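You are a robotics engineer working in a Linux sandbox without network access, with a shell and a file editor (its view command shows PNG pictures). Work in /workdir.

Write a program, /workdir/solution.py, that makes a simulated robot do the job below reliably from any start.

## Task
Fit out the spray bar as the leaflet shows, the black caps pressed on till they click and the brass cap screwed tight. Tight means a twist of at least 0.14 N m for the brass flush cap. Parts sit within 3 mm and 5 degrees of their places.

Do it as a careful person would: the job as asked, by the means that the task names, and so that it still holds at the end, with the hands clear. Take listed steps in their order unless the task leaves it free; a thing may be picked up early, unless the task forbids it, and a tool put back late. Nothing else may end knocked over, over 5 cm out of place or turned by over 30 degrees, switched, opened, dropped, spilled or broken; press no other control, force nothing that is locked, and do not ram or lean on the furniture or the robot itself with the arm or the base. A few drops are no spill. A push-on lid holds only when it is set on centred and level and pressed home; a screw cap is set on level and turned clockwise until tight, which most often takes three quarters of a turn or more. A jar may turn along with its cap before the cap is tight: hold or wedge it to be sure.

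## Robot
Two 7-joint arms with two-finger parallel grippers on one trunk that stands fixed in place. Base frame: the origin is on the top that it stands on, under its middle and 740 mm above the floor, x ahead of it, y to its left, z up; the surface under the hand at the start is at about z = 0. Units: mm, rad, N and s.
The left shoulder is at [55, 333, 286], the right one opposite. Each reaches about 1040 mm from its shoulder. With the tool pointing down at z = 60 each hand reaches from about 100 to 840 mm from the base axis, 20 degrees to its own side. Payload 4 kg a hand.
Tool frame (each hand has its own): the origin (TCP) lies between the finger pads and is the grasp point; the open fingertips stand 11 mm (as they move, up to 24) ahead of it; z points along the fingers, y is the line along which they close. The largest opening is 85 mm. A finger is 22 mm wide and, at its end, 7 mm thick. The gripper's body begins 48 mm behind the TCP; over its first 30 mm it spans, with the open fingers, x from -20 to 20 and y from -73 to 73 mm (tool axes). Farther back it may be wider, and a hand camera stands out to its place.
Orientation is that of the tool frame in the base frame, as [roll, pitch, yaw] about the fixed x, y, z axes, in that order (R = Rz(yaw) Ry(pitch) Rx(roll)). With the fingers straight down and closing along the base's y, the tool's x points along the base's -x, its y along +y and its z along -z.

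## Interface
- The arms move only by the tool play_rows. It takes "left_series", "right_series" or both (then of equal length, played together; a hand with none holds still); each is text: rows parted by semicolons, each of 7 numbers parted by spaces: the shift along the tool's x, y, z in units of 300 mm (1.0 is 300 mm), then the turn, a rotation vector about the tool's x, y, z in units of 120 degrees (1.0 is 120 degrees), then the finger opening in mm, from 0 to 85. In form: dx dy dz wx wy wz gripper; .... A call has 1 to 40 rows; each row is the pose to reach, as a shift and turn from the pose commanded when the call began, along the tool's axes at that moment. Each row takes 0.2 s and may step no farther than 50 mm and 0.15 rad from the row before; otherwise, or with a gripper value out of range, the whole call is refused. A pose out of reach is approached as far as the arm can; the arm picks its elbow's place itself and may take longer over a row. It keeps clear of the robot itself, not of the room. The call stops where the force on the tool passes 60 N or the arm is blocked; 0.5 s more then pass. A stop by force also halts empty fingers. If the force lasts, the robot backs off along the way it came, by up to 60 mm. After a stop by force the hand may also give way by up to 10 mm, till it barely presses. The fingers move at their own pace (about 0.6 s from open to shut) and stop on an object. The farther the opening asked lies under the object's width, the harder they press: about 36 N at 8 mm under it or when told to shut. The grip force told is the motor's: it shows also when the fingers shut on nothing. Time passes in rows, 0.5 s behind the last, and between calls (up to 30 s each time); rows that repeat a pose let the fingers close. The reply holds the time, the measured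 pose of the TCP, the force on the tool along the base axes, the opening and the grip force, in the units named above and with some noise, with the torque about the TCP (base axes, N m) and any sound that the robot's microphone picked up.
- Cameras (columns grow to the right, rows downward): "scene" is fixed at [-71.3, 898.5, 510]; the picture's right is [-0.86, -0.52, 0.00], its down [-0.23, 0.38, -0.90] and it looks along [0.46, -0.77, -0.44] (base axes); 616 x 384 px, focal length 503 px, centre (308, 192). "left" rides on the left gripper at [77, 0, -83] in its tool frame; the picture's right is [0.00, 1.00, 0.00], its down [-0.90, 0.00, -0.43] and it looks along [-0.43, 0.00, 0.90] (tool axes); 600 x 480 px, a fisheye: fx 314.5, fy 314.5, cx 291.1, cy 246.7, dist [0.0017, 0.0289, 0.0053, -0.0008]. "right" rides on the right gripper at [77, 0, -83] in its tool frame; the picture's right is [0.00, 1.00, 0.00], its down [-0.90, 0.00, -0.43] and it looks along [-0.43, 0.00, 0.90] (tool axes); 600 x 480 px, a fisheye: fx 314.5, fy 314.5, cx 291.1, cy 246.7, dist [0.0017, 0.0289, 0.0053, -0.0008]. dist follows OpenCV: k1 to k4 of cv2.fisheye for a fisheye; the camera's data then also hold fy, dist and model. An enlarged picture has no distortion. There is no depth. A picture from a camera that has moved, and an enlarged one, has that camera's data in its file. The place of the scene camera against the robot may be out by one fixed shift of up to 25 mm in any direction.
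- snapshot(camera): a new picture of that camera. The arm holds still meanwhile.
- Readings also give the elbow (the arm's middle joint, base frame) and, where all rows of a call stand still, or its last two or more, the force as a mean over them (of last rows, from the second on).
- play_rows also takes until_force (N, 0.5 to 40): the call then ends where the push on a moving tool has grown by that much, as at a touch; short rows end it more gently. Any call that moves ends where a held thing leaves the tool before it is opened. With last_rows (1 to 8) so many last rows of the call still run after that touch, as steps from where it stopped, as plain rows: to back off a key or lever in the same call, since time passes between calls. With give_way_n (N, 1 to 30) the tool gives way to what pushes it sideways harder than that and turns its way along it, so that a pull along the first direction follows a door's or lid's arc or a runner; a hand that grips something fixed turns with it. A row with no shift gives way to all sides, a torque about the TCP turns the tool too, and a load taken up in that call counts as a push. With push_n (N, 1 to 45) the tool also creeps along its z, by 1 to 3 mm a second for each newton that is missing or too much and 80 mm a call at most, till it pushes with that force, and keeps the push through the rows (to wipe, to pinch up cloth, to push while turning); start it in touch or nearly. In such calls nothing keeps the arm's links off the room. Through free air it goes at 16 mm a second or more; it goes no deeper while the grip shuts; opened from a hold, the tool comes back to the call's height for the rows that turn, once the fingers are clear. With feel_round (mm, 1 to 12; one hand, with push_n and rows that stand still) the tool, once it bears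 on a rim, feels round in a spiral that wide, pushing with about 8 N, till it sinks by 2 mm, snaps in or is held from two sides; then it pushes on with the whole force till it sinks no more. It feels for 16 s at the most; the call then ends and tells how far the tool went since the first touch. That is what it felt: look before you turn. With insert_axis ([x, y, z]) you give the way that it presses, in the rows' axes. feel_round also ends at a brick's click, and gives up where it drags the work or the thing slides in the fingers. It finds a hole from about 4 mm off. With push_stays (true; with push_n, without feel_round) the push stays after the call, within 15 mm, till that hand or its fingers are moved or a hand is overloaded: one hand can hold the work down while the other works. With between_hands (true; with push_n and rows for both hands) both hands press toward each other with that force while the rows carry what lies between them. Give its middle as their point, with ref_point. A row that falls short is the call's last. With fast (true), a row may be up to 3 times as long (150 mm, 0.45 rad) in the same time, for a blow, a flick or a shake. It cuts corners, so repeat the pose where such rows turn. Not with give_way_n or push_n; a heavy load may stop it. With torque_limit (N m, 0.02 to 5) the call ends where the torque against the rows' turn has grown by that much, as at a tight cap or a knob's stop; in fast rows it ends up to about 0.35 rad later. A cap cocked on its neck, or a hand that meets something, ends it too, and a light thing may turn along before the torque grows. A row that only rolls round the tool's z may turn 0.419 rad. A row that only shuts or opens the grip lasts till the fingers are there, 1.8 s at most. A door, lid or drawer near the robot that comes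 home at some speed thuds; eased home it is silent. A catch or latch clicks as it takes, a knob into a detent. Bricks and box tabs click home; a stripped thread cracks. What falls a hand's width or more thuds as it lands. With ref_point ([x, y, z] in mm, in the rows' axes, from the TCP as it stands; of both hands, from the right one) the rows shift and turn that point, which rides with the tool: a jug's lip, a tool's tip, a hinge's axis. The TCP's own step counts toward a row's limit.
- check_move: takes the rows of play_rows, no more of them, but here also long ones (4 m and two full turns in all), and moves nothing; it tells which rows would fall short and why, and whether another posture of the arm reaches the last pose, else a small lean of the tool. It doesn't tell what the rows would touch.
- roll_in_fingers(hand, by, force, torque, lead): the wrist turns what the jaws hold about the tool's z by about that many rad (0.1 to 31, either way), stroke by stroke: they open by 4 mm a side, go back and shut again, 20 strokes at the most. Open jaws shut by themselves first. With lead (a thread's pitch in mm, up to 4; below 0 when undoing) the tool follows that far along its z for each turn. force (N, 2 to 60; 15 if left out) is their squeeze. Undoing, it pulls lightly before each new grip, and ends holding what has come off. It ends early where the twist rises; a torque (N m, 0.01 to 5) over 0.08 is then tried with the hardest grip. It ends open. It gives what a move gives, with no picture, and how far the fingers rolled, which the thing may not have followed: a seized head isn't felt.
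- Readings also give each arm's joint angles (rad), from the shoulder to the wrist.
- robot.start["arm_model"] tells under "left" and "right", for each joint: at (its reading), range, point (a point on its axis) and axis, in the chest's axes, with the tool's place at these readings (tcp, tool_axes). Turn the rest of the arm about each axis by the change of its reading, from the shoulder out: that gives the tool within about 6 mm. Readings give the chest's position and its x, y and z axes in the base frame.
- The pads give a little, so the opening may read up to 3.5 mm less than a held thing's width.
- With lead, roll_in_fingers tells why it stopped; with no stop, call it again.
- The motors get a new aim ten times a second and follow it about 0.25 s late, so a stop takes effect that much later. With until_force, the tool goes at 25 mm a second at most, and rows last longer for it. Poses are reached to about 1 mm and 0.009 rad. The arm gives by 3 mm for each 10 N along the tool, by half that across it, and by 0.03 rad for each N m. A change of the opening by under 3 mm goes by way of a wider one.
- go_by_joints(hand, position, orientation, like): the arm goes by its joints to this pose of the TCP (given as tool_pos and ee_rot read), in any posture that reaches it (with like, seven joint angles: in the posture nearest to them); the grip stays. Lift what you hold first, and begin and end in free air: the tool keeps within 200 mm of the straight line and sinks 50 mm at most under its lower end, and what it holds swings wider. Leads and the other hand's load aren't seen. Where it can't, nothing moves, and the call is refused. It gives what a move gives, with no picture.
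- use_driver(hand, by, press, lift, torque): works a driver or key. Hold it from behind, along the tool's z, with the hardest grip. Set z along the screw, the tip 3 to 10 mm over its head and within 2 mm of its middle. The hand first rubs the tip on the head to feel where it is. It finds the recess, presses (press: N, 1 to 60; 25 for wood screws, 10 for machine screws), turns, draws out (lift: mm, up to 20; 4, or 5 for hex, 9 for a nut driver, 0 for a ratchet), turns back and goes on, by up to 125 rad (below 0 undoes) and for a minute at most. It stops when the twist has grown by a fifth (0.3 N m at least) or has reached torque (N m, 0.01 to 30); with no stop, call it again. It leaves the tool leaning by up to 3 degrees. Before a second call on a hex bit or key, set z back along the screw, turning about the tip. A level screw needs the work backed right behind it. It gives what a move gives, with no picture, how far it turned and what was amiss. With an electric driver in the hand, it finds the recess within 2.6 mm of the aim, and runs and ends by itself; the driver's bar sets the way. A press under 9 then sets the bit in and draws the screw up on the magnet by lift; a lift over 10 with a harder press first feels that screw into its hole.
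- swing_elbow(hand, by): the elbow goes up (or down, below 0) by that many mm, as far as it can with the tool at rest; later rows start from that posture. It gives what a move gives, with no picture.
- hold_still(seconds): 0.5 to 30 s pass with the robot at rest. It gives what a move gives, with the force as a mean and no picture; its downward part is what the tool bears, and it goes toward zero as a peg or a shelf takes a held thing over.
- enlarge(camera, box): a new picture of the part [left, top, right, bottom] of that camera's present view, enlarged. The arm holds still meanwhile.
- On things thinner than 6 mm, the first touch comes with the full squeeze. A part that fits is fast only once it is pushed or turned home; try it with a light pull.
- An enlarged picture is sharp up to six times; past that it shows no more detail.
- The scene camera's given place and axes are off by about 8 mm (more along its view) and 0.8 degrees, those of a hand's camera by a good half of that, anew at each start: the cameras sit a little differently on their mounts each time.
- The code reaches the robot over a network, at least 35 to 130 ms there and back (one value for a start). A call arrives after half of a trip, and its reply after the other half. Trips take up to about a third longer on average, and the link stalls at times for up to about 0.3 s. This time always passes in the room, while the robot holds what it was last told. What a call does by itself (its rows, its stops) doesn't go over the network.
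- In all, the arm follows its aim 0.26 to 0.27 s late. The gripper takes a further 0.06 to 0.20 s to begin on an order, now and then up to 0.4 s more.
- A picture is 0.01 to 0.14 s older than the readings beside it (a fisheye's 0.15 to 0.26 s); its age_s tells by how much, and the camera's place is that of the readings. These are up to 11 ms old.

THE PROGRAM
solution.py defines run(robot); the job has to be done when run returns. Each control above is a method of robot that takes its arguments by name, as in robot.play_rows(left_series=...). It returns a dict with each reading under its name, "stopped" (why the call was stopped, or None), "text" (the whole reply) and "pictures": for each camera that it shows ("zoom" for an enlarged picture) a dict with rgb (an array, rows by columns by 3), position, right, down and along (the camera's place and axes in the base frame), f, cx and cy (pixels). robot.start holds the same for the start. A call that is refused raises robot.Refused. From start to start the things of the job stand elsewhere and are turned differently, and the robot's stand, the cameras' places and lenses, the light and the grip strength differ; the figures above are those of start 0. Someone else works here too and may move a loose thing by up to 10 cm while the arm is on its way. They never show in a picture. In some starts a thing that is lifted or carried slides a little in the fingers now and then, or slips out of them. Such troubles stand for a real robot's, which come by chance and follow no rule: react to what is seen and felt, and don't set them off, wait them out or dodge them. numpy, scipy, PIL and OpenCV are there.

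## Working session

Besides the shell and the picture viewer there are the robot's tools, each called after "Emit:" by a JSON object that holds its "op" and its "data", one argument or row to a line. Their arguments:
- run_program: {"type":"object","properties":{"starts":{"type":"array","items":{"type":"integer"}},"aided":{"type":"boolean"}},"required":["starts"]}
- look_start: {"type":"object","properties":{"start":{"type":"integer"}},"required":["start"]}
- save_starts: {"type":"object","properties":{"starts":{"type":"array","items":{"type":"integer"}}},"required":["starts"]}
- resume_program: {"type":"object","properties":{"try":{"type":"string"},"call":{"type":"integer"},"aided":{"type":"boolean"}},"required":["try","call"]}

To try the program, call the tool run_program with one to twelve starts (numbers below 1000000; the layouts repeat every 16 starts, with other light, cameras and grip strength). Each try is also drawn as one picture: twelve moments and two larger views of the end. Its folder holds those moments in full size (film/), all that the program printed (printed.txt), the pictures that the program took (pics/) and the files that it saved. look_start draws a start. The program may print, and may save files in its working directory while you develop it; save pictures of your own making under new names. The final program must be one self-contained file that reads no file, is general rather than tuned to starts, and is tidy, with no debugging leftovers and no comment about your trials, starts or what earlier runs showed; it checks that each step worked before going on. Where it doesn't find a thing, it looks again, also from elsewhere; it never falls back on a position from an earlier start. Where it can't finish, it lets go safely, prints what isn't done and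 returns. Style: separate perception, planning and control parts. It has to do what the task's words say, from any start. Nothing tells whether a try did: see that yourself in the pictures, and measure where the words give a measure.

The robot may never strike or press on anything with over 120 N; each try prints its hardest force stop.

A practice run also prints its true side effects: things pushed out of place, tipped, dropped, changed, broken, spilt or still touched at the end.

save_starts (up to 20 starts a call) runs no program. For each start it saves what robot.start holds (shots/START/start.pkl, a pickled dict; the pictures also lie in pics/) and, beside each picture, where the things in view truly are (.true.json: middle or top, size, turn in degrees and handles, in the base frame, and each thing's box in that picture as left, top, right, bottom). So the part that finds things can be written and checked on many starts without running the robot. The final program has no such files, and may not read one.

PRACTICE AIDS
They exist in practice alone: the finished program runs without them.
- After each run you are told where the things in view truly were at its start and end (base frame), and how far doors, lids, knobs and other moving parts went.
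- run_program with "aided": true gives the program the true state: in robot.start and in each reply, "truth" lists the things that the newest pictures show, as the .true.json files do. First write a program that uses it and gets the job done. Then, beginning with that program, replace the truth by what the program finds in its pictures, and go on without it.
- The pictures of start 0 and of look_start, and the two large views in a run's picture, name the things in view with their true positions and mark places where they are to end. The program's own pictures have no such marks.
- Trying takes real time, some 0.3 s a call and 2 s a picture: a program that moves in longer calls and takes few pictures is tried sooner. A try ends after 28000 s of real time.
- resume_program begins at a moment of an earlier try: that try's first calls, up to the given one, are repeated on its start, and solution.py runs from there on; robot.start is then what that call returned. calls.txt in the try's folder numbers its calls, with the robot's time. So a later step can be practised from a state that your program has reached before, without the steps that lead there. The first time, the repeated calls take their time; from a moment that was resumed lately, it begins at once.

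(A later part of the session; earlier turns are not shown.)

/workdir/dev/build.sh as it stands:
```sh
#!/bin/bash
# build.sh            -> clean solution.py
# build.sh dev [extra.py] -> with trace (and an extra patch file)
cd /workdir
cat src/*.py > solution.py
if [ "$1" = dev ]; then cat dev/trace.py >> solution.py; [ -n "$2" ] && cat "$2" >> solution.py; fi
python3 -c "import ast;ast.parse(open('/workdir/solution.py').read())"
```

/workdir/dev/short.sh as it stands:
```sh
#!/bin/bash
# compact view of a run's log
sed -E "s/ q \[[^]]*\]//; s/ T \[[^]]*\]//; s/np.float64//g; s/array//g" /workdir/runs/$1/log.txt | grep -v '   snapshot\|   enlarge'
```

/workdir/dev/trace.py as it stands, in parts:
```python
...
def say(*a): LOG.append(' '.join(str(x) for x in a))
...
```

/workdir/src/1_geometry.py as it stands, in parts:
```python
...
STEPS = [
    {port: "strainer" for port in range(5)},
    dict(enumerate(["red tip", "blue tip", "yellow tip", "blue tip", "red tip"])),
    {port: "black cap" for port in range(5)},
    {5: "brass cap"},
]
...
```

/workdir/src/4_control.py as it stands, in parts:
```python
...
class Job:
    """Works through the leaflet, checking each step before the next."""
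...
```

```bash
cd /workdir && cat >> dev/trace.py <<'E'

def _save_state(job, name):
    sc = job.scene
    state = dict(n=job.robot.n, active=job.active.hand, bars={h: (*b.origin[:2], b.bearing) for h, b in sc.bars.items()},
                 mounts={h: a.camera.mount for h, a in job.arms.items()}, tints={h: a.camera.table_tints for h, a in job.arms.items()},
                 lens={h: (a.camera.lens, a.camera.size) for h, a in job.arms.items()}, grips={h: a.grip for h, a in job.arms.items()},
                 offsets={h: a.offset for h, a in job.arms.items()}, readings={k: v for k, v in job.active.readings.items() if k.startswith(('left_', 'right_'))},
                 leaflet=sc.leaflet, table=sc.table.vertices if sc.table else None, wall=[w.vertices for w in sc.wall], racks=sc.racks,
                 loose=[(p.kind, p.foot, p.axis, e) for p, e in sc.loose.items()], fitted=[[p.kind for p in s] for s in sc.fitted])
    pickle.dump(state, open('state_%s.pkl' % name, 'wb')); say('STATE', name, 'after call', job.robot.n)
_do_step, _tighten = Job.do_step, Job.tighten
def do_step(self, step):
    _save_state(self, str(STEPS.index(step))); _do_step(self, step)
def tighten(self):
    _save_state(self, '4'); _tighten(self)
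Job.do_step, Job.tighten = do_step, tighten
E
dev/build.sh dev
```

```text
(no output)
```

Emit:
{"op": "run_program", "data": {
  "starts": [8,6]
}}

```text
start 8: the program ran to its end; ended at 1489 s after 1030 calls; force stops 0; side effects: none; picture: runs/011_start8/film.png
truly, at the start (base frame, mm): nozzle strainer middle [557.0, 468.0, 15.0], turned 102.0 degrees; red nozzle tip middle [378.0, -419.0, 13.0], turned 29.0 degrees; nozzle strainer middle [551.0, 372.0, 15.0], turned -172.0 degrees; blue nozzle tip middle [346.0, -370.0, 13.0], turned 4.0 degrees; nozzle strainer middle [146.0, 330.0, 15.0], turned -116.0 degrees; yellow nozzle tip middle [266.0, 94.0, 13.0], turned 152.0 degrees; nozzle strainer middle [425.0, -21.0, 15.0], turned -153.0 degrees; blue nozzle tip middle [273.0, -230.0, 13.0], turned 130.0 degrees; nozzle strainer middle [430.0, 73.0, 15.0], turned 79.0 degrees; red nozzle tip middle [603.0, -145.0, 13.0], turned -82.0 degrees; quick cap middle [192.0, 89.0, 13.0], turned -60.0 degrees; quick cap middle [127.0, 273.0, 13.0], turned -106.0 degrees; quick cap middle [238.0, 187.0, 13.0], turned 91.0 degrees; quick cap middle [357.0, -72.0, 13.0], turned 153.0 degrees; quick cap middle [169.0, -228.0, 13.0], turned -57.0 degrees; brass flush cap middle [184.0, 27.0, 11.0], turned 157.0 degrees
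truly, at the end (base frame, mm): nozzle strainer middle [315.0, 150.0, 59.0], turned 104.0 degrees; red nozzle tip middle [315.0, 195.0, 79.0], turned -149.0 degrees; blue nozzle tip middle [315.0, 150.0, 79.0], turned 4.0 degrees; yellow nozzle tip middle [315.0, 103.0, 79.0], turned -126.0 degrees; blue nozzle tip middle [315.0, 57.0, 79.0], turned 145.0 degrees; red nozzle tip middle [315.0, 11.0, 79.0], turned -97.0 degrees; quick cap middle [315.0, 103.0, 67.0], turned -60.0 degrees; quick cap middle [315.0, 149.0, 67.0], turned -145.0 degrees; quick cap middle [315.0, 195.0, 67.0], turned 171.0 degrees; quick cap middle [315.0, 11.0, 67.0], turned 94.0 degrees; quick cap middle [315.0, 57.0, 67.0], turned -51.0 degrees; brass flush cap middle [315.0, -35.0, 65.0], turned 165.0 degrees; strainer holder middle [435.0, 380.0, 12.0], turned -90.0 degrees; nozzle holder middle [435.0, -220.0, 8.0], turned -90.0 degrees
Trying again: the fingers missed the brass cap
Trying again: the brass cap did not come tight
Trying again: the brass cap did not come tight
Trying again: the brass cap did not come tight
Trying again: the brass cap did not come tight
Stopping: tighten failed 4 times.
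Not done: tightening the brass cap.
sim 1489 s, real 1938 s, cpu 74 s, calls 1030

start 6: the program ran to its end; ended at 780 s after 614 calls; force stops 0; side effects: none; picture: runs/011_start6/film.png
truly, at the start (base frame, mm): nozzle strainer middle [242.0, 247.0, 15.0], turned -35.0 degrees; red nozzle tip middle [493.0, -119.0, 9.0], turned 129.0 degrees; nozzle strainer middle [354.0, 112.0, 21.0], turned -51.0 degrees; blue nozzle tip middle [301.0, -302.0, 13.0], turned -57.0 degrees; nozzle strainer middle [234.0, 373.0, 15.0], turned 154.0 degrees; yellow nozzle tip middle [340.0, -144.0, 13.0], turned 54.0 degrees; nozzle strainer middle [144.0, 30.0, 15.0], turned -68.0 degrees; blue nozzle tip middle [404.0, -15.0, 13.0], turned -34.0 degrees; nozzle strainer middle [236.0, 101.0, 15.0], turned -61.0 degrees; red nozzle tip middle [109.0, -97.0, 13.0], turned 54.0 degrees; quick cap middle [500.0, 474.0, 13.0], turned -54.0 degrees; quick cap middle [115.0, 195.0, 13.0], turned 134.0 degrees; quick cap middle [431.0, 138.0, 13.0], turned 76.0 degrees; quick cap middle [264.0, -176.0, 13.0], turned 60.0 degrees; quick cap middle [276.0, 10.0, 13.0], turned 36.0 degrees; brass flush cap middle [421.0, 79.0, 11.0], turned -124.0 degrees
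truly, at the end (base frame, mm): nozzle strainer middle [315.0, 7.0, 59.0], turned -100.0 degrees; red nozzle tip middle [315.0, 146.0, 79.0], turned -58.0 degrees; nozzle strainer middle [315.0, 99.0, 59.0], turned -131.0 degrees; blue nozzle tip middle [315.0, 98.0, 79.0], turned -28.0 degrees; nozzle strainer middle [315.0, -39.0, 59.0], turned 73.0 degrees; yellow nozzle tip middle [315.0, 54.0, 79.0], turned 55.0 degrees; nozzle strainer middle [315.0, 53.0, 59.0], turned -69.0 degrees; blue nozzle tip middle [316.0, 7.0, 79.0], turned -34.0 degrees; nozzle strainer middle [315.0, 146.0, 59.0], turned -95.0 degrees; red nozzle tip middle [315.0, -40.0, 79.0], turned 96.0 degrees; quick cap middle [500.0, 474.0, 13.0], turned -54.0 degrees; quick cap middle [115.0, 195.0, 13.0], turned 134.0 degrees; quick cap middle [431.0, 138.0, 13.0], turned 76.0 degrees; quick cap middle [264.0, -176.0, 13.0], turned 60.0 degrees; quick cap middle [276.0, 10.0, 13.0], turned 36.0 degrees; brass flush cap middle [421.0, 79.0, 11.0], turned -124.0 degrees
Trying again: the left hand did not get there: out of reach
Stopping: too many attempts failed.
Not done: red tip on port 1, black cap on port 1, black cap on port 2, black cap on port 3, black cap on port 4, black cap on port 5, brass cap on port 6, tightening the brass cap.
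sim 780 s, real 1203 s, cpu 157 s, calls 614
```

```bash
cd /workdir; dev/short.sh 011_start8 | grep -E "LETGO|fit_on_port|fit_held|gauge|!!|survey|STATE|heard|locate" | sed -E 's/Fit\(part=//; s/(quality=....)[0-9]*/\1/; s/\[-?0\. +-?0\. +1\. *\]//' | cut -c1-170
```

```text
< survey ([[-57.0, 730.0], [739.0, 732.0], [-53.0, -566.0], [743.0, -564.0]], [('black cap', 119, 275), ('black cap', 164, -227), ('black cap', 188, 91), ('black cap', 23
STATE 0 after call 54
      locate strainer[429.   73.1   0. ], quality=0.96) 0.2s
      locate strainer[429.1  73.   -0. ], quality=0.88) 0.2s
      fit_held_part q 0.89 shift [-0.21 -0.05  0.83] tilt [-0.01  0.    0.  ] 0.1s
      gauge_held_part excess 1.0 0.1s
      fit_held_part q 0.91 shift [-0.31 -0.03  0.74] tilt [-0.01  0.    0.  ] 0.1s
  LETGO left strainer 3 foot-port [-0.1 -0.6 43.8] F [-1.   0.1  3.5] yaw 90 lean 0
      fit_on_port strainer[314.5  57.   43.8][-0.02 -0.01  1.  ], quality=0.80) 0.1s
      locate strainer[424.7 -21.1  -0. ], quality=0.95) 0.2s
      locate strainer[424.8 -21.1  -0. ], quality=0.87) 0.2s
      fit_held_part q 0.86 shift [-0.06 -0.2   0.84] tilt [-0.01  0.01  0.  ] 0.1s
      gauge_held_part excess 1.0 0.1s
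      fit_held_part q 0.90 shift [-0.24 -0.14  0.72] tilt [-0.02  0.01  0.  ] 0.1s
  LETGO left strainer 4 foot-port [-0.2 -0.6 43.7] F [-1.2  4.7  7.3] yaw 90 lean 0
      fit_on_port strainer[314.5  11.   43.6], quality=0.80) 0.1s
      locate strainer[145.5 330.3   0. ], quality=0.85) 0.2s
      locate strainer[146.2 329.6  -0. ], quality=0.89) 0.3s
      fit_held_part q 0.80 shift [-0.4  -0.28  0.3 ] tilt [-0.    0.01  0.  ] 0.1s
      gauge_held_part excess -0.1 0.1s
      fit_held_part q 0.80 shift [ 0.35 -0.17 -0.44] tilt [-0.  0.  0.] 0.1s
  LETGO left strainer 2 foot-port [-0.3  0.5 45.9] F [-0.7  0.4  8.7] yaw 90 lean -40
      fit_on_port strainer[314.5 103.   44.1][-0.01  0.    1.  ], quality=0.73) 0.1s
      locate strainer[550.1 371.7   0. ], quality=0.95) 0.2s
      locate strainer[551.  371.7  -0. ], quality=0.90) 0.2s
      fit_held_part q 0.92 shift [-0.17 -0.05  1.08] tilt [-0.01  0.    0.  ] 0.1s
      gauge_held_part excess 1.4 0.1s
      fit_held_part q 0.90 shift [-0.17  0.01  0.72] tilt [-0.02  0.    0.  ] 0.1s
  LETGO left strainer 0 foot-port [-0.1  0.2 43.8] F [ 0.2 -0.1  0.5] yaw -90 lean -10
      fit_on_port strainer[314.6 195.   43.7][ 0. -0.  1.], quality=0.81) 0.1s
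      locate strainer[556.9 468.1   0. ], quality=0.94) 0.2s
      locate strainer[556.9 468.1  -0. ], quality=0.89) 0.2s
      fit_held_part q 0.91 shift [-0.42 -0.29  1.16] tilt [-0.01  0.01  0.  ] 0.1s
      gauge_held_part excess 1.4 0.1s
      fit_held_part q 0.89 shift [-0.52 -0.24  1.  ] tilt [-0.01  0.01  0.  ] 0.1s
  LETGO left strainer 1 foot-port [ 0.1  0.2 44.7] F [2.4 1.1 0.8] yaw -90 lean 0
      fit_on_port strainer[314.6 149.   44. ][-0.01  0.01  1.  ], quality=0.79) 0.1s
      fit_on_port strainer[314.6  57.   44.3][0.01 0.   1.  ], quality=0.87) 0.1s
      fit_on_port strainer[314.6  11.   43.9][0.01 0.   1.  ], quality=0.78) 0.1s
      fit_on_port strainer[314.6 195.   44.9], quality=0.86) 0.1s
      fit_on_port strainer[314.5 149.   44.4][-0.01  0.01  1.  ], quality=0.84) 0.1s
      fit_on_port strainer[314.6 103.   43. ], quality=0.78) 0.1s
STATE 1 after call 166
      locate blue tip[ 273.4 -229.3    0. ], quality=0.99) 0.1s
      locate blue tip[ 273.7 -229.    -0. ], quality=0.93) 0.2s
      fit_held_part q 0.98 shift [-1.17 -0.13  1.31] tilt [ 0. -0. -0.] 0.1s
      gauge_held_part excess 1.7 0.1s
      fit_held_part q 0.99 shift [-0.83 -0.14  1.09] tilt [-0.  0.  0.] 0.1s
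  LETGO right blue tip 3 foot-port [ 0.6  0.7 66.6] F [ 0.8 -0.7  3.6] yaw -90 lean -10
      fit_on_port blue tip[315.3  58.1  65.3][0.01 0.   1.  ], quality=0.96) 0.1s
      locate red tip[ 603.5 -144.2   -0. ], quality=0.92) 0.1s
      locate red tip[ 603.6 -144.5   -0. ][ 0. -0.  1.], quality=0.97) 0.1s
      fit_held_part q 0.98 shift [-0.55 -0.12  1.  ] tilt [-0.  0.  0.] 0.1s
      gauge_held_part excess 1.4 0.1s
      fit_held_part q 0.99 shift [-0.73 -0.12  1.  ] tilt [-0.  0.  0.] 0.1s
  LETGO right red tip 4 foot-port [-0.5 -0.5 66.6] F [-0.8 -0.3  2.5] yaw 90 lean -21
      fit_on_port red tip[315.1  12.1  66.1][-0.02 -0.01  1.  ], quality=0.96) 0.1s
      locate blue tip[ 345.7 -369.     0. ], quality=0.96) 0.1s
      locate blue tip[ 345.9 -369.1   -0. ], quality=0.88) 0.2s
      fit_held_part q 0.96 shift [-0.2  -0.18  0.67] tilt [-0.01 -0.01  0.  ] 0.1s
      gauge_held_part excess 0.8 0.1s
      fit_held_part q 0.96 shift [-0.26 -0.12  0.34] tilt [-0.   -0.01  0.  ] 0.1s
  LETGO right blue tip 1 foot-port [ 0.8  0.1 66.7] F [0.  0.9 1.4] yaw 90 lean 0
      fit_on_port blue tip[315.4 150.1  67.8][ 0.02 -0.    1.  ], quality=0.90) 0.1s
      locate red tip[ 378.2 -418.     0. ], quality=0.94) 0.1s
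      locate red tip[ 378.2 -418.1   -0. ], quality=0.93) 0.2s
      fit_held_part q 1.00 shift [ 0.14 -0.18  0.8 ] tilt [-0.01 -0.    0.  ] 0.1s
      gauge_held_part excess 1.0 0.1s
      fit_held_part q 1.00 shift [-0.43 -0.17  0.74] tilt [-0.01 -0.    0.  ] 0.1s
  LETGO right red tip 0 foot-port [ 0.4  0.3 66. ] F [ 0.2 -0.5  1.4] yaw -90 lean 0
      fit_on_port red tip[315.1 196.1  65.7], quality=0.90) 0.1s
      locate yellow tip[265.9  94.9   0. ], quality=0.94) 0.2s
      locate yellow tip[266.2  94.8  -0. ], quality=0.90) 0.2s
      fit_held_part q 0.00 shift [-0.1  -0.16  0.66] tilt [-0. -0.  0.] 0.1s
      gauge_held_part excess 0.0 0.1s
      fit_held_part q 0.98 shift [-0.16 -0.14  0.96] tilt [-0.01 -0.    0.  ] 0.1s
  LETGO right yellow tip 2 foot-port [ 0.1  0.5 66. ] F [-0.4 -0.8  3.4] yaw -90 lean 0
      fit_on_port yellow tip[315.1 104.1  65.4][-0.01 -0.    1.  ], quality=0.94) 0.1s
      fit_on_port blue tip[315.3  58.1  65.1][0.01 0.   1.  ], quality=0.94) 0.0s
      fit_on_port red tip[315.1  12.1  65.1][-0.02 -0.    1.  ], quality=0.85) 0.0s
      fit_on_port red tip[315.3 196.   66.9][ 0.02 -0.01  1.  ], quality=0.90) 0.1s
      fit_on_port blue tip[315.3 150.1  64.5][ 0.02 -0.    1.  ], quality=0.93) 0.1s
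      fit_on_port yellow tip[315.3 104.1  65.8][ 0.01 -0.    1.  ], quality=0.96) 0.1s
STATE 2 after call 279
      locate black cap[192.  90.  -0.][ 0. -0.  1.], quality=0.73) 0.1s
      locate black cap[192.1  91.    0. ], quality=0.93) 0.2s
      fit_held_part q 0.93 shift [-0.02 -0.2   0.24] tilt [-0.01  0.    0.  ] 0.1s
      gauge_held_part excess 0.3 0.1s
      fit_held_part q 0.93 shift [-0.21 -0.21  0.34] tilt [-0.01  0.   -0.  ] 0.1s
298   t=381.4 play r 4 {'until_force': 22} [315.1 104.8  82.8] [-89.9   0.8  -0.2] F [-3.6, -2.7, 13.5] w 30.3 26.3 {'heard': 'snap'}
  LETGO right black cap 2 foot-port [-0.4  0.7 53.8] F [-3.6 -2.7 13.5] yaw -90 lean 1
      fit_on_port black cap[315.2 104.1  53.4][-0.   -0.01  1.  ], quality=0.69) 0.1s
      locate black cap[356.7 -71.   -0. ], quality=0.53) 0.2s
      locate black cap[356.  -71.1  -0. ][ 0. -0.  1.], quality=0.78) 0.2s
      fit_held_part q 0.71 shift [ 0.3  -0.21  0.42] tilt [-0.01  0.    0.  ] 0.1s
      gauge_held_part excess 0.5 0.1s
      fit_held_part q 0.92 shift [-0.36 -0.15  0.59] tilt [-0.01  0.    0.  ] 0.1s
320   t=409.0 play r 4 {'until_force': 22} [315.1  11.7  83.5] [-90.1   0.4   0. ] F [-1.8, -0.3, 12.8] w 30.5 25.6 {'heard': 'snap'}
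  LETGO right black cap 4 foot-port [ 0.2  1.  54. ] F [-1.8 -0.3 12.8] yaw -90 lean 0
      fit_on_port black cap[315.2  12.1  52.9][-0.01 -0.01  1.  ], quality=0.73) 0.1s
      locate black cap[ 169.2 -227.6   -0. ], quality=0.64) 0.2s
      locate black cap[ 168.4 -228.7   -0. ], quality=0.80) 0.2s
      fit_held_part q 0.89 shift [0.66 0.02 0.05] tilt [-0.02 -0.   -0.  ] 0.1s
      gauge_held_part excess -0.1 0.1s
      fit_held_part q 0.79 shift [ 0.24 -0.01  0.07] tilt [-0.02  0.   -0.  ] 0.1s
344   t=444.7 play l 4 {'until_force': 22} [315.   58.6  86.8] [89.6 10.2 -0.2] F [-2.1, 2.4, 17.3] w 29.9 25.6 {'heard': 'snap'}
  LETGO left black cap 3 foot-port [-0.1 -0.9 53.6] F [-2.1  2.4 17.3] yaw 90 lean 10
      fit_on_port black cap[314.5  57.   53.2][-0.01  0.    1.  ], quality=0.62) 0.1s
      locate black cap[237.1 187.6  -0. ], quality=0.67) 0.2s
      locate black cap[236.7 187.6  -0. ], quality=0.82) 0.2s
      fit_held_part q 0.92 shift [ 0.09 -0.04  0.29] tilt [-0.02  0.   -0.  ] 0.1s
      gauge_held_part excess 0.3 0.1s
      fit_held_part q 0.84 shift [-0.11 -0.03  0.36] tilt [-0.02 -0.   -0.  ] 0.1s
366   t=473.5 play l 2 {'push_n': 9, 'feel_round': 3, 'insert_axis': [-0.1741, 0.0006, 0.9847]} [314.9 196.4  85. ] [90.   9.9 -0.1] F [-0.3, 0.2, 0.8] w 30.4 25.6 {'stop
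  LETGO left black cap 0 foot-port [-0.4 -0.9 54.2] F [-0.3  0.2  0.8] yaw 90 lean 10
      fit_on_port black cap[314.6 195.   53.8][-0.01  0.01  1.  ], quality=0.69) 0.1s
      locate black cap[126.1 272.9  -0. ], quality=0.75) 0.2s
      locate black cap[127.9 272.5  -0. ], quality=0.87) 0.2s
      fit_held_part q 0.90 shift [-0.76 -0.18  0.94] tilt [-0. -0.  0.] 0.1s
      gauge_held_part excess 1.2 0.1s
      fit_held_part q 0.87 shift [-0.55 -0.16  0.84] tilt [-0.01 -0.    0.  ] 0.1s
391   t=528.3 play r 2 {'push_n': 9, 'feel_round': 3, 'insert_axis': [0.342, 0.0043, 0.9397]} [314.8 143.   86.4] [ 90.3 -20.4  -0.3] F [-1.2, 0.3, -0.8] w 30.2 25.7 {'st
  LETGO right black cap 1 foot-port [-0.3 -1.2 53.7] F [-1.2  0.3 -0.8] yaw 90 lean -20
      fit_on_port black cap[315.2 150.   52.3][0.   0.01 1.  ], quality=0.65) 0.1s
      fit_on_port black cap[315.2  58.   52.7][-0.01  0.    1.  ], quality=0.69) 0.1s
      fit_on_port black cap[315.2  12.   52.9][-0.02 -0.    1.  ], quality=0.57) 0.1s
      fit_on_port black cap[315.1 196.   52.8], quality=0.79) 0.1s
      fit_on_port black cap[315.2 150.   52.8][ 0. -0.  1.], quality=0.60) 0.0s
      fit_on_port black cap[315.3 104.   52.9][ 0.   -0.01  1.  ], quality=0.68) 0.0s
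STATE 3 after call 400
      locate brass cap[184.1  27.7   0. ], quality=0.67) 0.4s
      locate brass cap[184.9  26.9  -0. ][ 0. -0.  1.], quality=0.78) 0.2s
!! Trying again: the fingers missed the brass cap
      locate brass cap[221.2 -56.4   0. ], quality=0.68) 0.4s
      locate brass cap[221.4 -56.5   0. ], quality=0.76) 0.2s
      fit_held_part q 0.95 shift [ 0.62 -0.16  0.45] tilt [-0.05 -0.    0.  ] 0.1s
      gauge_held_part excess 0.6 0.1s
      fit_held_part q 0.93 shift [ 0.16 -0.17  0.36] tilt [-0.04  0.    0.  ] 0.1s
  LETGO right brass cap 5 foot-port [-0.5  0.3 56.2] F [-5.2  1.6  9.3] yaw 87 lean 0
      fit_on_port brass cap[315.3 -34.   56.7][-0.01  0.02  1.  ], quality=0.73) 0.1s
STATE 4 after call 436
!! Trying again: the brass cap did not come tight
STATE 4 after call 568
!! Trying again: the brass cap did not come tight
STATE 4 after call 721
!! Trying again: the brass cap did not come tight
STATE 4 after call 874
!! Trying again: the brass cap did not come tight
!! Stopping: tighten failed 4 times.
!! Not done: tightening the brass cap.
```

```bash
cd /workdir && grep -n "STATE 3" runs/011_start8/log.txt; sed -E "s/ q \[[^]]*\]//; s/np.float64//g; s/array//g" runs/011_start8/log.txt | sed -n '/STATE 3/,$p' | head -120 | cut -c1-250
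```

```text
508:STATE 3 after call 400
STATE 3 after call 400
> examine (brass cap[184.1  28.6   0. ][0. 0. 1.], 'right')
402   t=537.2 play r 5  [159.4  94.  148.6] [110.3   0.1  -0.2] F [-0.3, -0.4, -0.7] T [0.01, 0.04, 0.01] w 50.2 0.0 
403     snapshot {'camera': 'right'}
404     enlarge {'camera': 'right', 'box': [233, 47, 354, 168]}
      locate Fit(part=brass cap[184.1  27.7   0. ][-0. -0.  1.], quality=0.6786727905273438) 0.4s
< plan ('right', Grasp(hand='right', pose=[184.1  27.7  29. ][110.   0.   0.], held=brass cap[ 0.  0. 29.][ 0.  0. -1.], width=26.6, opening=40.6), Placing(pose=[315.3 -33.9  88. ][450.   0.   0.], port=5)) 0.2s
406   t=541.2 play r 4  [183.7  24.6  64.9] [110.3   0.   -0.1] F [-0.5, -1.1, 0.6] T [-0.02, 0.0, -0.01] w 40.2 0.0 
407     enlarge {'camera': 'right', 'box': [222, 207, 361, 345]}
      locate Fit(part=brass cap[184.9  26.9  -0. ][ 0. -0.  1.], quality=0.7839016318321228) 0.2s
408   t=543.9 play r 8 {'until_force': 5} [184.4  26.8  28. ] [110.3   0.1  -0.1] F [-0.3, -0.3, 0.6] T [0.01, 0.01, -0.01] w 40.2 0.0 
409   t=545.2 play r 1  [184.2  27.1  28.5] [110.3   0.    0.1] F [0.5, 0.6, 0.4] T [-0.04, 0.01, 0.0] w 0.0 19.0 
410   t=546.5 play r 1  [184.2  27.1  28.5] [110.3  -0.1   0.1] F [0.5, -1.5, 0.3] T [-0.01, -0.02, 0.0] w 40.5 0.1 
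!! Trying again: the fingers missed the brass cap
411   t=547.6 play r 1  [184.2  27.1  28.5] [110.3  -0.1   0.1] F [-0.4, 0.1, -1.2] T [0.01, -0.03, 0.0] w 46.8 0.1 
412   t=549.3 play r 5  [183.6  26.7 150.9] [110.3  -0.1   0.1] F [-0.3, -0.1, -0.5] T [-0.03, 0.0, -0.03] w 46.8 0.1 
413   t=550.7 play r 4  [185.   26.9 230.3] [110.3  -0.1   0.1] F [0.5, 0.5, -0.8] T [0.02, -0.01, -0.02] w 46.8 0.1 
414     snapshot {'camera': 'right'}
> examine (brass cap[221.1 -56.4   0. ][0. 0. 1.], 'right')
416   t=552.8 play r 3  [197.8   7.8 150.9] [110.3   0.    0.2] F [0.1, 0.6, -0.5] T [0.01, 0.02, -0.01] w 50.6 0.0 
417     snapshot {'camera': 'right'}
418     enlarge {'camera': 'right', 'box': [233, 52, 352, 172]}
      locate Fit(part=brass cap[221.2 -56.4   0. ][-0.  0.  1.], quality=0.6872718334197998) 0.4s
< plan ('right', Grasp(hand='right', pose=[221.2 -56.4  29. ][110.   0.   0.], held=brass cap[ 0.  0. 29.][ 0.  0. -1.], width=26.6, opening=40.6), Placing(pose=[315.3 -33.9  88. ][450.   0.   0.], port=5)) 0.1s
420   t=556.6 play r 4  [219.8 -56.2  64.9] [110.4   0.1  -0.1] F [-0.9, 0.0, -0.8] T [-0.06, 0.02, 0.02] w 41.0 0.0 
421     enlarge {'camera': 'right', 'box': [223, 201, 362, 341]}
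      locate Fit(part=brass cap[221.4 -56.5   0. ][-0.  0.  1.], quality=0.7658025026321411) 0.2s
422   t=559.4 play r 8 {'until_force': 5} [221.1 -57.2  27.8] [110.4   0.2  -0.1] F [-0.1, -0.7, -0.5] T [0.01, -0.01, 0.02] w 40.4 0.0 
423   t=560.5 play r 1  [221.2 -57.2  27.8] [110.4   0.2  -0.1] F [0.3, -1.0, 1.1] T [0.02, -0.03, 0.0] w 26.8 25.8 
424     enlarge {'camera': 'right', 'box': [218, 246, 373, 401]}
      fit_held_part q 0.95 shift [ 0.62 -0.16  0.45] tilt [-0.05 -0.    0.  ] 0.1s
      gauge_held_part excess 0.6 0.1s
425   t=562.1 play r 3  [221.1 -57.8  73.1] [110.3   0.1  -0.1] F [0.4, -0.1, -0.6] T [-0.02, -0.02, 0.03] w 26.8 25.3 
427   t=563.9 play r 5  [315.4 -35.1 105.3] [89.7  0.1  0. ] F [-0.3, 0.0, -0.9] T [0.0, 0.02, 0.0] w 26.8 25.8 
428     enlarge {'camera': 'right', 'box': [218, 246, 372, 401]}
      fit_held_part q 0.93 shift [ 0.16 -0.17  0.36] tilt [-0.04  0.    0.  ] 0.1s
> seat (brass cap[ 0.4 -0.  27.6][ 0. -0. -1.], Placing(pose=[315.3 -33.5  86.6][450.   0.   0.], port=5), ([315.31, -33.94,  63.4 ]), ([-0.17,  0.72, -0.38]))
429   t=565.3 play r 2 {'until_force': 5} [315.  -34.2  94.9] [90.3  0.1  0. ] F [-0.3, 0.6, -0.5] T [-0.02, -0.01, 0.01] w 26.8 25.4 
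430   t=566.1 play r 1 {'until_force': 5} [315.  -34.3  97.5] [90.3  0.   0. ] F [0.2, -0.1, -1.0] T [0.0, 0.03, -0.03] w 26.8 26.2 
431   t=567.0 play r 1 {'until_force': 5} [316.  -34.1  96.1] [89.8  0.6 -0. ] F [-0.1, -0.4, -1.2] T [-0.01, -0.01, 0.02] w 26.8 25.5 
432   t=568.6 play r 5 {'until_force': 9} [316.1 -32.7  93.9] [90.3  0.1 -0. ] F [0.4, 0.1, -1.1] T [-0.02, 0.04, 0.0] w 26.8 25.7 {'stopped': 'stopped in row..d): the force on the tool changed by as much as ', 'stopped in row 4 (right hand)': "the f
433   t=586.4 play r 2 {'push_n': 9, 'feel_round': 3, 'insert_axis': [-0.002, 0.0004, 1.0]} [314.9 -33.9  84.2] [87.1  0.1 -0.3] F [-5.2, 1.6, 9.3] T [-0.03, 0.06, 0.01] w 26.5 25.7 {'the right tool went since the first touch': [-0.2, 0.4, -2.5]}
  LETGO right brass cap 5 foot-port [-0.5  0.3 56.2] F [-5.2  1.6  9.3] yaw 87 lean 0
434   t=587.9 play r 1  [314.8 -33.9  84.2] [87.1  0.1 -0.3] F [0.2, 0.3, 0.2] T [0.0, -0.01, -0.03] w 35.7 0.0 
435   t=589.2 play r 3  [317.1 -36.2 131. ] [87.1  0.1 -0.4] F [-0.2, 0.7, 0.6] T [0.0, 0.0, 0.0] w 35.7 0.2 
436     enlarge {'camera': 'right', 'box': [234, 198, 363, 327]}
      fit_on_port Fit(part=brass cap[315.3 -34.   56.7][-0.01  0.02  1.  ], quality=0.7399991750717163) 0.1s
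STATE 4 after call 436
> tighten 
438   t=595.0 play r 22  [316.  -35.2 124.8] [-113.8    0.    -0.2] F [-0.2, -0.4, 0.2] T [0.0, 0.0, -0.02] w 34.5 0.0 
439   t=597.9 play r 11  [314.3 -34.8 123. ] [-41.2   0.    0. ] F [0.2, -1.1, -1.2] T [-0.02, 0.02, -0.01] w 34.5 0.1 
440   t=600.4 play r 9 {'until_force': 5} [315.1 -35.4  87.5] [-41.3   0.    0. ] F [0.1, 0.0, 0.2] T [-0.03, 0.01, -0.01] w 34.5 0.0 
441   t=601.7 play r 1  [315.1 -35.2  87.5] [-41.2   0.    0.1] F [-0.7, -1.2, 0.2] T [0.03, 0.0, 0.03] w 26.8 12.4 
442   t=604.0 play r 8 {'torque_limit': 0.08} [314.9 -34.9  86.8] [-138.9   -0.1   -0.1] F [-2.6, -1.0, 4.2] T [-0.03, 0.01, 0.06] w 26.8 12.5 
443   t=605.6 play r 1  [314.9 -34.9  86.7] [-139.1    0.    -0.1] F [0.0, -0.3, -0.4] T [0.01, 0.01, 0.02] w 34.3 0.1 
444   t=609.3 play r 15  [315.7 -34.9  87.1] [-40.9  -0.1   0.1] F [0.2, 0.7, -0.4] T [0.02, -0.01, -0.02] w 34.3 0.1 
445   t=610.3 play r 1  [315.5 -35.3  87.2] [-41.   -0.1   0. ] F [-0.7, -1.2, 0.8] T [-0.07, 0.0, 0.01] w 26.3 11.4 
446   t=612.6 play r 8 {'torque_limit': 0.08} [314.5 -35.2  86.8] [-138.4   -0.1    0. ] F [-1.9, -0.9, 1.3] T [0.07, 0.12, 0.02] w 26.3 11.4 
447   t=614.1 play r 1  [315.6 -35.2  86.5] [-138.4   -0.1    0. ] F [-0.4, -0.1, 0.2] T [0.0, 0.02, -0.03] w 34.8 0.1 
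448   t=617.8 play r 15  [315.1 -34.8  86.5] [-41.3   0.    0. ] F [-0.7, 1.4, -0.1] T [-0.01, 0.03, -0.01] w 34.8 0.0 
449   t=619.0 play r 1  [314.9 -35.   86.5] [-41.3   0.    0. ] F [0.4, 0.2, -0.3] T [-0.01, 0.02, -0.01] w 26.8 12.8 
450   t=621.3 play r 8 {'torque_limit': 0.08} [315.  -34.9  85.3] [-138.9    0.3    0. ] F [-0.7, 0.6, -0.1] T [0.06, 0.12, 0.05] w 26.4 11.7 
451   t=622.6 play r 1  [315.  -34.9  85.3] [-138.4    0.2   -0. ] F [-0.7, 0.0, -0.1] T [-0.01, -0.02, 0.03] w 35.0 0.0 
452   t=626.3 play r 15  [315.7 -35.3  86.6] [-41.4  -0.3  -0.1] F [-0.5, 0.0, 1.0] T [0.03, 0.01, 0.0] w 35.0 0.0 
453   t=627.5 play r 1  [315.6 -35.3  86.6] [-41.4  -0.4  -0.3] F [0.4, -2.0, 0.8] T [-0.02, 0.0, 0.04] w 27.0 12.6 
454   t=629.8 play r 8 {'torque_limit': 0.08} [315.3 -34.5  85.5] [-139.2   -0.1    0.1] F [-2.4, -1.2, 1.3] T [0.0, 0.12, 0.0] w 26.5 11.4 
455   t=630.9 play r 1  [315.8 -34.   85.5] [-138.7   -0.1    0.1] F [-0.2, -0.4, 0.3] T [0.01, 0.02, -0.01] w 34.4 0.0 
456   t=634.6 play r 15  [315.8 -35.3  85.3] [-41.4  -0.2   0.1] F [0.1, -0.5, 0.6] T [-0.01, 0.01, -0.01] w 34.4 0.1 
457   t=635.9 play r 1  [315.6 -35.3  86.6] [-41.5  -0.2   0. ] F [-1.1, 0.2, 0.1] T [0.0, 0.01, 0.01] w 26.5 11.8 
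458   t=638.2 play r 8 {'torque_limit': 0.08} [314.5 -35.1  85.6] [-138.9    0.    -0. ] F [-2.3, 0.1, 0.9] T [0.09, 0.01, -0.03] w 26.5 12.1 
459   t=639.5 play r 1  [315.  -35.3  85.2] [-138.8    0.1   -0. ] F [0.2, 0.4, 0.0] T [0.0, 0.01, -0.01] w 34.5 0.0 
460   t=643.2 play r 15  [316.  -34.7  85.6] [-41.1  -0.3  -0.2] F [-1.1, -0.1, -0.2] T [0.0, -0.01, -0.02] w 34.5 0.0 
461   t=644.5 play r 1  [315.5 -35.2  85.7] [-41.1  -0.3  -0.4] F [-0.7, -3.0, 1.2] T [-0.08, 0.06, 0.03] w 26.7 13.6 
462   t=646.7 play r 8 {'torque_limit': 0.08} [314.8 -35.2  85.1] [-138.5   -0.3    0.2] F [-1.7, -2.9, 0.3] T [0.01, 0.07, -0.02] w 26.7 13.4 
463   t=647.8 play r 1  [315.5 -33.8  85.1] [-138.7   -0.4    0.2] F [-0.6, -0.1, -0.2] T [0.01, 0.02, 0.01] w 34.4 0.0 
464   t=651.5 play r 15  [314.9 -36.4  84.2] [-41.2   0.1   0.4] F [0.6, 0.5, -0.1] T [0.0, 0.02, -0.01] w 34.4 0.0 
465   t=652.5 play r 1  [315.7 -35.5  84.4] [-41.2   0.1   0.5] F [1.0, 1.5, -0.1] T [0.05, 0.0, 0.01] w 26.9 12.8 
466   t=654.8 play r 8 {'torque_limit': 0.08} [314.4 -35.3  84. ] [-138.7    0.3   -0.2] F [-0.7, 2.2, -0.2] T [-0.02, -0.01, -0.06] w 26.9 12.3 
467   t=655.9 play r 1  [314.9 -35.5  83.9] [-138.6    0.3   -0.2] F [-0.5, 0.3, 0.3] T [-0.02, 0.0, -0.02] w 34.4 0.1 
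468   t=659.6 play r 15  [315.8 -35.   85.1] [-41.5   0.    0.2] F [0.6, -0.1, -0.5] T [0.03, 0.02, 0.0] w 34.4 0.0 
469   t=660.6 play r 1  [315.5 -35.4  85.1] [-41.6   0.    0.1] F [-1.0, -1.0, 1.3] T [-0.03, 0.02, -0.03] w 26.7 10.9 
470   t=662.9 play r 8 {'torque_limit': 0.08} [314.5 -35.4  84.5] [-138.8   -0.1   -0.1] F [-2.7, -0.6, 0.3] T [0.04, 0.08, -0.01] w 26.7 11.4 
471   t=664.2 play r 1  [315.5 -35.2  84.3] [-138.8   -0.1   -0.1] F [-0.2, 0.3, -0.4] T [0.01, 0.01, -0.01] w 34.9 0.0 
472   t=667.9 play r 15  [315.3 -34.1  83.9] [-41.4  -0.3   0.2] F [-0.3, 0.5, 0.5] T [-0.01, -0.02, 0.01] w 34.9 0.0 
473   t=669.1 play r 1  [314.7 -34.7  83.9] [-41.   -0.3   0.2] F [-0.7, -2.6, 1.2] T [0.02, -0.02, -0.01] w 27.0 12.5 
474   t=671.4 play r 8 {'torque_limit': 0.08} [315.2 -35.   83.4] [-138.7    0.     0.1] F [0.4, -0.1, 0.2] T [0.0, 0.06, 0.03] w 27.0 12.2 
475   t=672.7 play r 1  [315.2 -35.   83.3] [-138.7    0.     0.1] F [0.2, -0.3, -0.9] T [0.0, 0.02, -0.02] w 34.5 0.0 
476   t=676.3 play r 15  [314.8 -34.4  83.9] [-41.3  -0.2   0.1] F [-0.2, -0.1, -0.4] T [-0.01, 0.0, 0.06] w 34.5 0.0 
477   t=677.4 play r 1  [314.5 -34.7  83.9] [-41.3  -0.2   0.1] F [1.2, -0.2, -0.8] T [-0.04, 0.04, 0.01] w 26.9 13.4 
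478   t=679.7 play r 8 {'torque_limit': 0.08} [315.5 -34.3  83.4] [-138.9    0.2    0. ] F [3.7, 0.6, 0.4] T [0.06, 0.02, 0.03] w 26.9 13.4 
479   t=680.7 play r 1  [315.1 -34.5  83.2] [-138.4    0.1    0. ] F [0.3, -0.6, -1.1] T [0.06, 0.0, -0.02] w 34.3 0.2 
480   t=684.4 play r 15  [314.6 -34.5  83.6] [-41.3   0.1  -0. ] F [-0.3, -0.9, 0.9] T [0.02, 0.01, 0.0] w 34.3 0.1 
481   t=685.5 play r 1  [314.6 -34.6  83.8] [-41.3   0.1  -0. ] F [-0.7, -0.2, 0.0] T [-0.07, 0.04, 0.0] w 26.9 12.5 
482   t=687.7 play r 8 {'torque_limit': 0.08} [315.4 -34.3  83.1] [-138.9    0.2    0.1] F [1.5, -1.0, 3.7] T [0.08, -0.03, 0.02] w 26.9 12.6 
483   t=689.0 play r 1  [315.4 -34.5  82. ] [-138.7    0.1    0.1] F [1.1, -0.2, -0.4] T [-0.02, 0.0, -0.04] w 34.5 0.0 
484   t=692.7 play r 15  [314.7 -35.3  83.1] [-41.2  -0.1  -0.1] F [-0.7, 0.1, -0.6] T [-0.02, -0.01, 0.01] w 34.5 0.1 
485   t=693.8 play r 1  [315.  -34.8  84. ] [-41.2  -0.1  -0.1] F [-0.9, 0.4, 1.1] T [0.0, -0.01, -0.01] w 26.8 12.2 
486   t=695.0 play r 8 {'torque_limit': 0.08} [315.6 -35.5  83.3] [-51.2   0.    0. ] F [1.2, 0.3, -0.1] T [0.02, -0.02, -0.13] w 26.8 12.2 {'stopped': 'stopped in row..d): the torque grew by the amount asked; the com', 'stopped in row 4 (right hand)
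487   t=696.1 play r 1  [315.5 -35.5  83.3] [-51.2  -0.1   0. ] F [2.3, -2.4, 0.3] T [0.0, -0.02, -0.02] w 26.8 25.5 
488   t=698.5 play r 21 {'torque_limit': 0.2} [315.4 -35.4  83.3] [-54.9  -0.3   0. ] F [0.8, -0.3, -0.3] T [-0.01, -0.01, 0.01] w 26.8 25.3 {'stopped': 'stopped in row..d): the torque grew by the amount asked; the com', 'stopped in row 5 (right hand
489   t=700.0 play r 1  [315.4 -35.4  83.3] [-54.9  -0.3  -0.1] F [-0.2, 0.3, -0.7] T [-0.01, 0.02, 0.0] w 34.8 0.2 
490   t=701.2 play r 3  [315.1 -34.5  82.8] [-41.4  -0.3   0. ] F [0.3, -0.2, 0.0] T [-0.04, -0.01, -0.01] w 34.8 0.1 
491   t=702.5 play r 1  [315.1 -34.7  82.8] [-41.5  -0.3  -0.2] F [-0.3, -0.5, -0.1] T [-0.04, 0.09, -0.01] w 26.8 12.0 
492   t=703.8 play r 8 {'torque_limit': 0.08} [315.  -34.8  82.6] [-52.9   0.    0.2] F [-0.2, -0.6, -0.8] T [0.03, -0.03, -0.1] w 26.8 12.0 {'stopped': 'stopped in row..d): the torque grew by the amount asked; the com', 'stopped in row 4 (right hand
493   t=704.9 play r 1  [315.1 -34.7  82.6] [-52.7   0.    0.2] F [-1.1, -0.1, -0.3] T [0.01, 0.04, -0.16] w 26.8 24.8 
494   t=706.6 play r 21 {'torque_limit': 0.2} [315.2 -34.9  82.6] [-55.3   0.    0.1] F [-0.7, 0.1, 0.7] T [0.0, 0.02, 0.02] w 26.8 24.5 {'stopped': 'stopped in row..d): the torque grew by the amount asked; the com', 'stopped in row 4 (right hand)': 
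495   t=707.7 play r 1  [315.2 -34.9  82.5] [-55.3   0.    0.1] F [-0.4, -0.1, 0.4] T [-0.03, -0.02, -0.01] w 35.0 0.2 
496   t=709.0 play r 3  [315.1 -34.9  82.7] [-41.2   0.1   0.2] F [-0.6, 0.5, 0.4] T [-0.02, 0.01, -0.02] w 35.0 0.0 
497   t=710.1 play r 1  [315.1 -34.9  82.8] [-41.3   0.1   0.2] F [0.5, 0.7, 0.3] T [0.0, -0.04, 0.0] w 26.7 12.1 
498   t=711.4 play r 8 {'torque_limit': 0.08} [315.1 -34.9  82.2] [-55.6  -0.1  -0.1] F [-0.4, -0.5, 0.5] T [-0.01, -0.04, -0.09] w 26.7 11.0 {'stopped': 'stopped in row..d): the torque grew by the amount asked; the com', 'stopped in row 4 (right han
499   t=712.5 play r 1  [315.1 -34.9  82.2] [-55.5  -0.1  -0.1] F [-0.3, -0.7, 0.0] T [0.0, -0.02, -0.2] w 26.7 24.9 
500   t=713.9 play r 21 {'torque_limit': 0.2} [315.  -34.9  82.2] [-56.3  -0.1  -0.1] F [0.6, 0.4, 1.3] T [-0.01, -0.02, -0.06] w 26.7 24.7 {'stopped': 'stopped in row..d): the torque grew by the amount asked; the com', 'stopped in row 4 (right hand)
501   t=715.1 play r 1  [315.1 -34.9  82.2] [-56.3  -0.1  -0.1] F [0.9, 0.0, -1.2] T [-0.01, 0.02, 0.0] w 34.7 0.1 
502   t=716.6 play r 4  [315.4 -34.2  83.6] [-41.1  -0.1   0. ] F [0.1, -0.2, -0.1] T [0.01, 0.03, 0.01] w 34.7 0.0 
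503   t=717.7 play r 1  [315.  -34.6  83.6] [-41.1  -0.1  -0.1] F [-1.0, -1.6, -0.3] T [-0.05, 0.03, -0.02] w 26.9 12.6 
504   t=719.0 play r 8 {'torque_limit': 0.08} [314.7 -34.   82.8] [-54.4  -0.2  -0.3] F [-0.8, -0.1, -0.6] T [0.0, 0.01, -0.11] w 26.9 11.4 {'stopped': 'stopped in row..d): the torque grew by the amount asked; the com', 'stopped in row 3 (right hand)
505   t=720.1 play r 1  [314.7 -34.   82.8] [-54.4  -0.2  -0.3] F [-0.2, -0.3, 0.3] T [0.03, -0.01, -0.06] w 26.9 25.9 
506   t=721.8 play r 21 {'torque_limit': 0.2} [314.8 -34.2  82.8] [-57.1  -0.2  -0.2] F [-0.1, -0.3, 0.2] T [0.01, 0.03, -0.17] w 26.9 24.9 {'stopped': 'stopped in row..d): the torque grew by the amount asked; the com', 'stopped in row 5 (right hand)
507   t=723.1 play r 1  [314.7 -34.2  82.7] [-56.6  -0.2  -0.2] F [0.8, 0.8, -0.1] T [-0.02, 0.01, 0.0] w 34.8 0.0 
508   t=724.6 play r 4  [315.1 -35.9  82.6] [-41.3  -0.2  -0.1] F [0.0, -0.3, 0.1] T [0.02, 0.0, -0.01] w 34.8 0.1 
```

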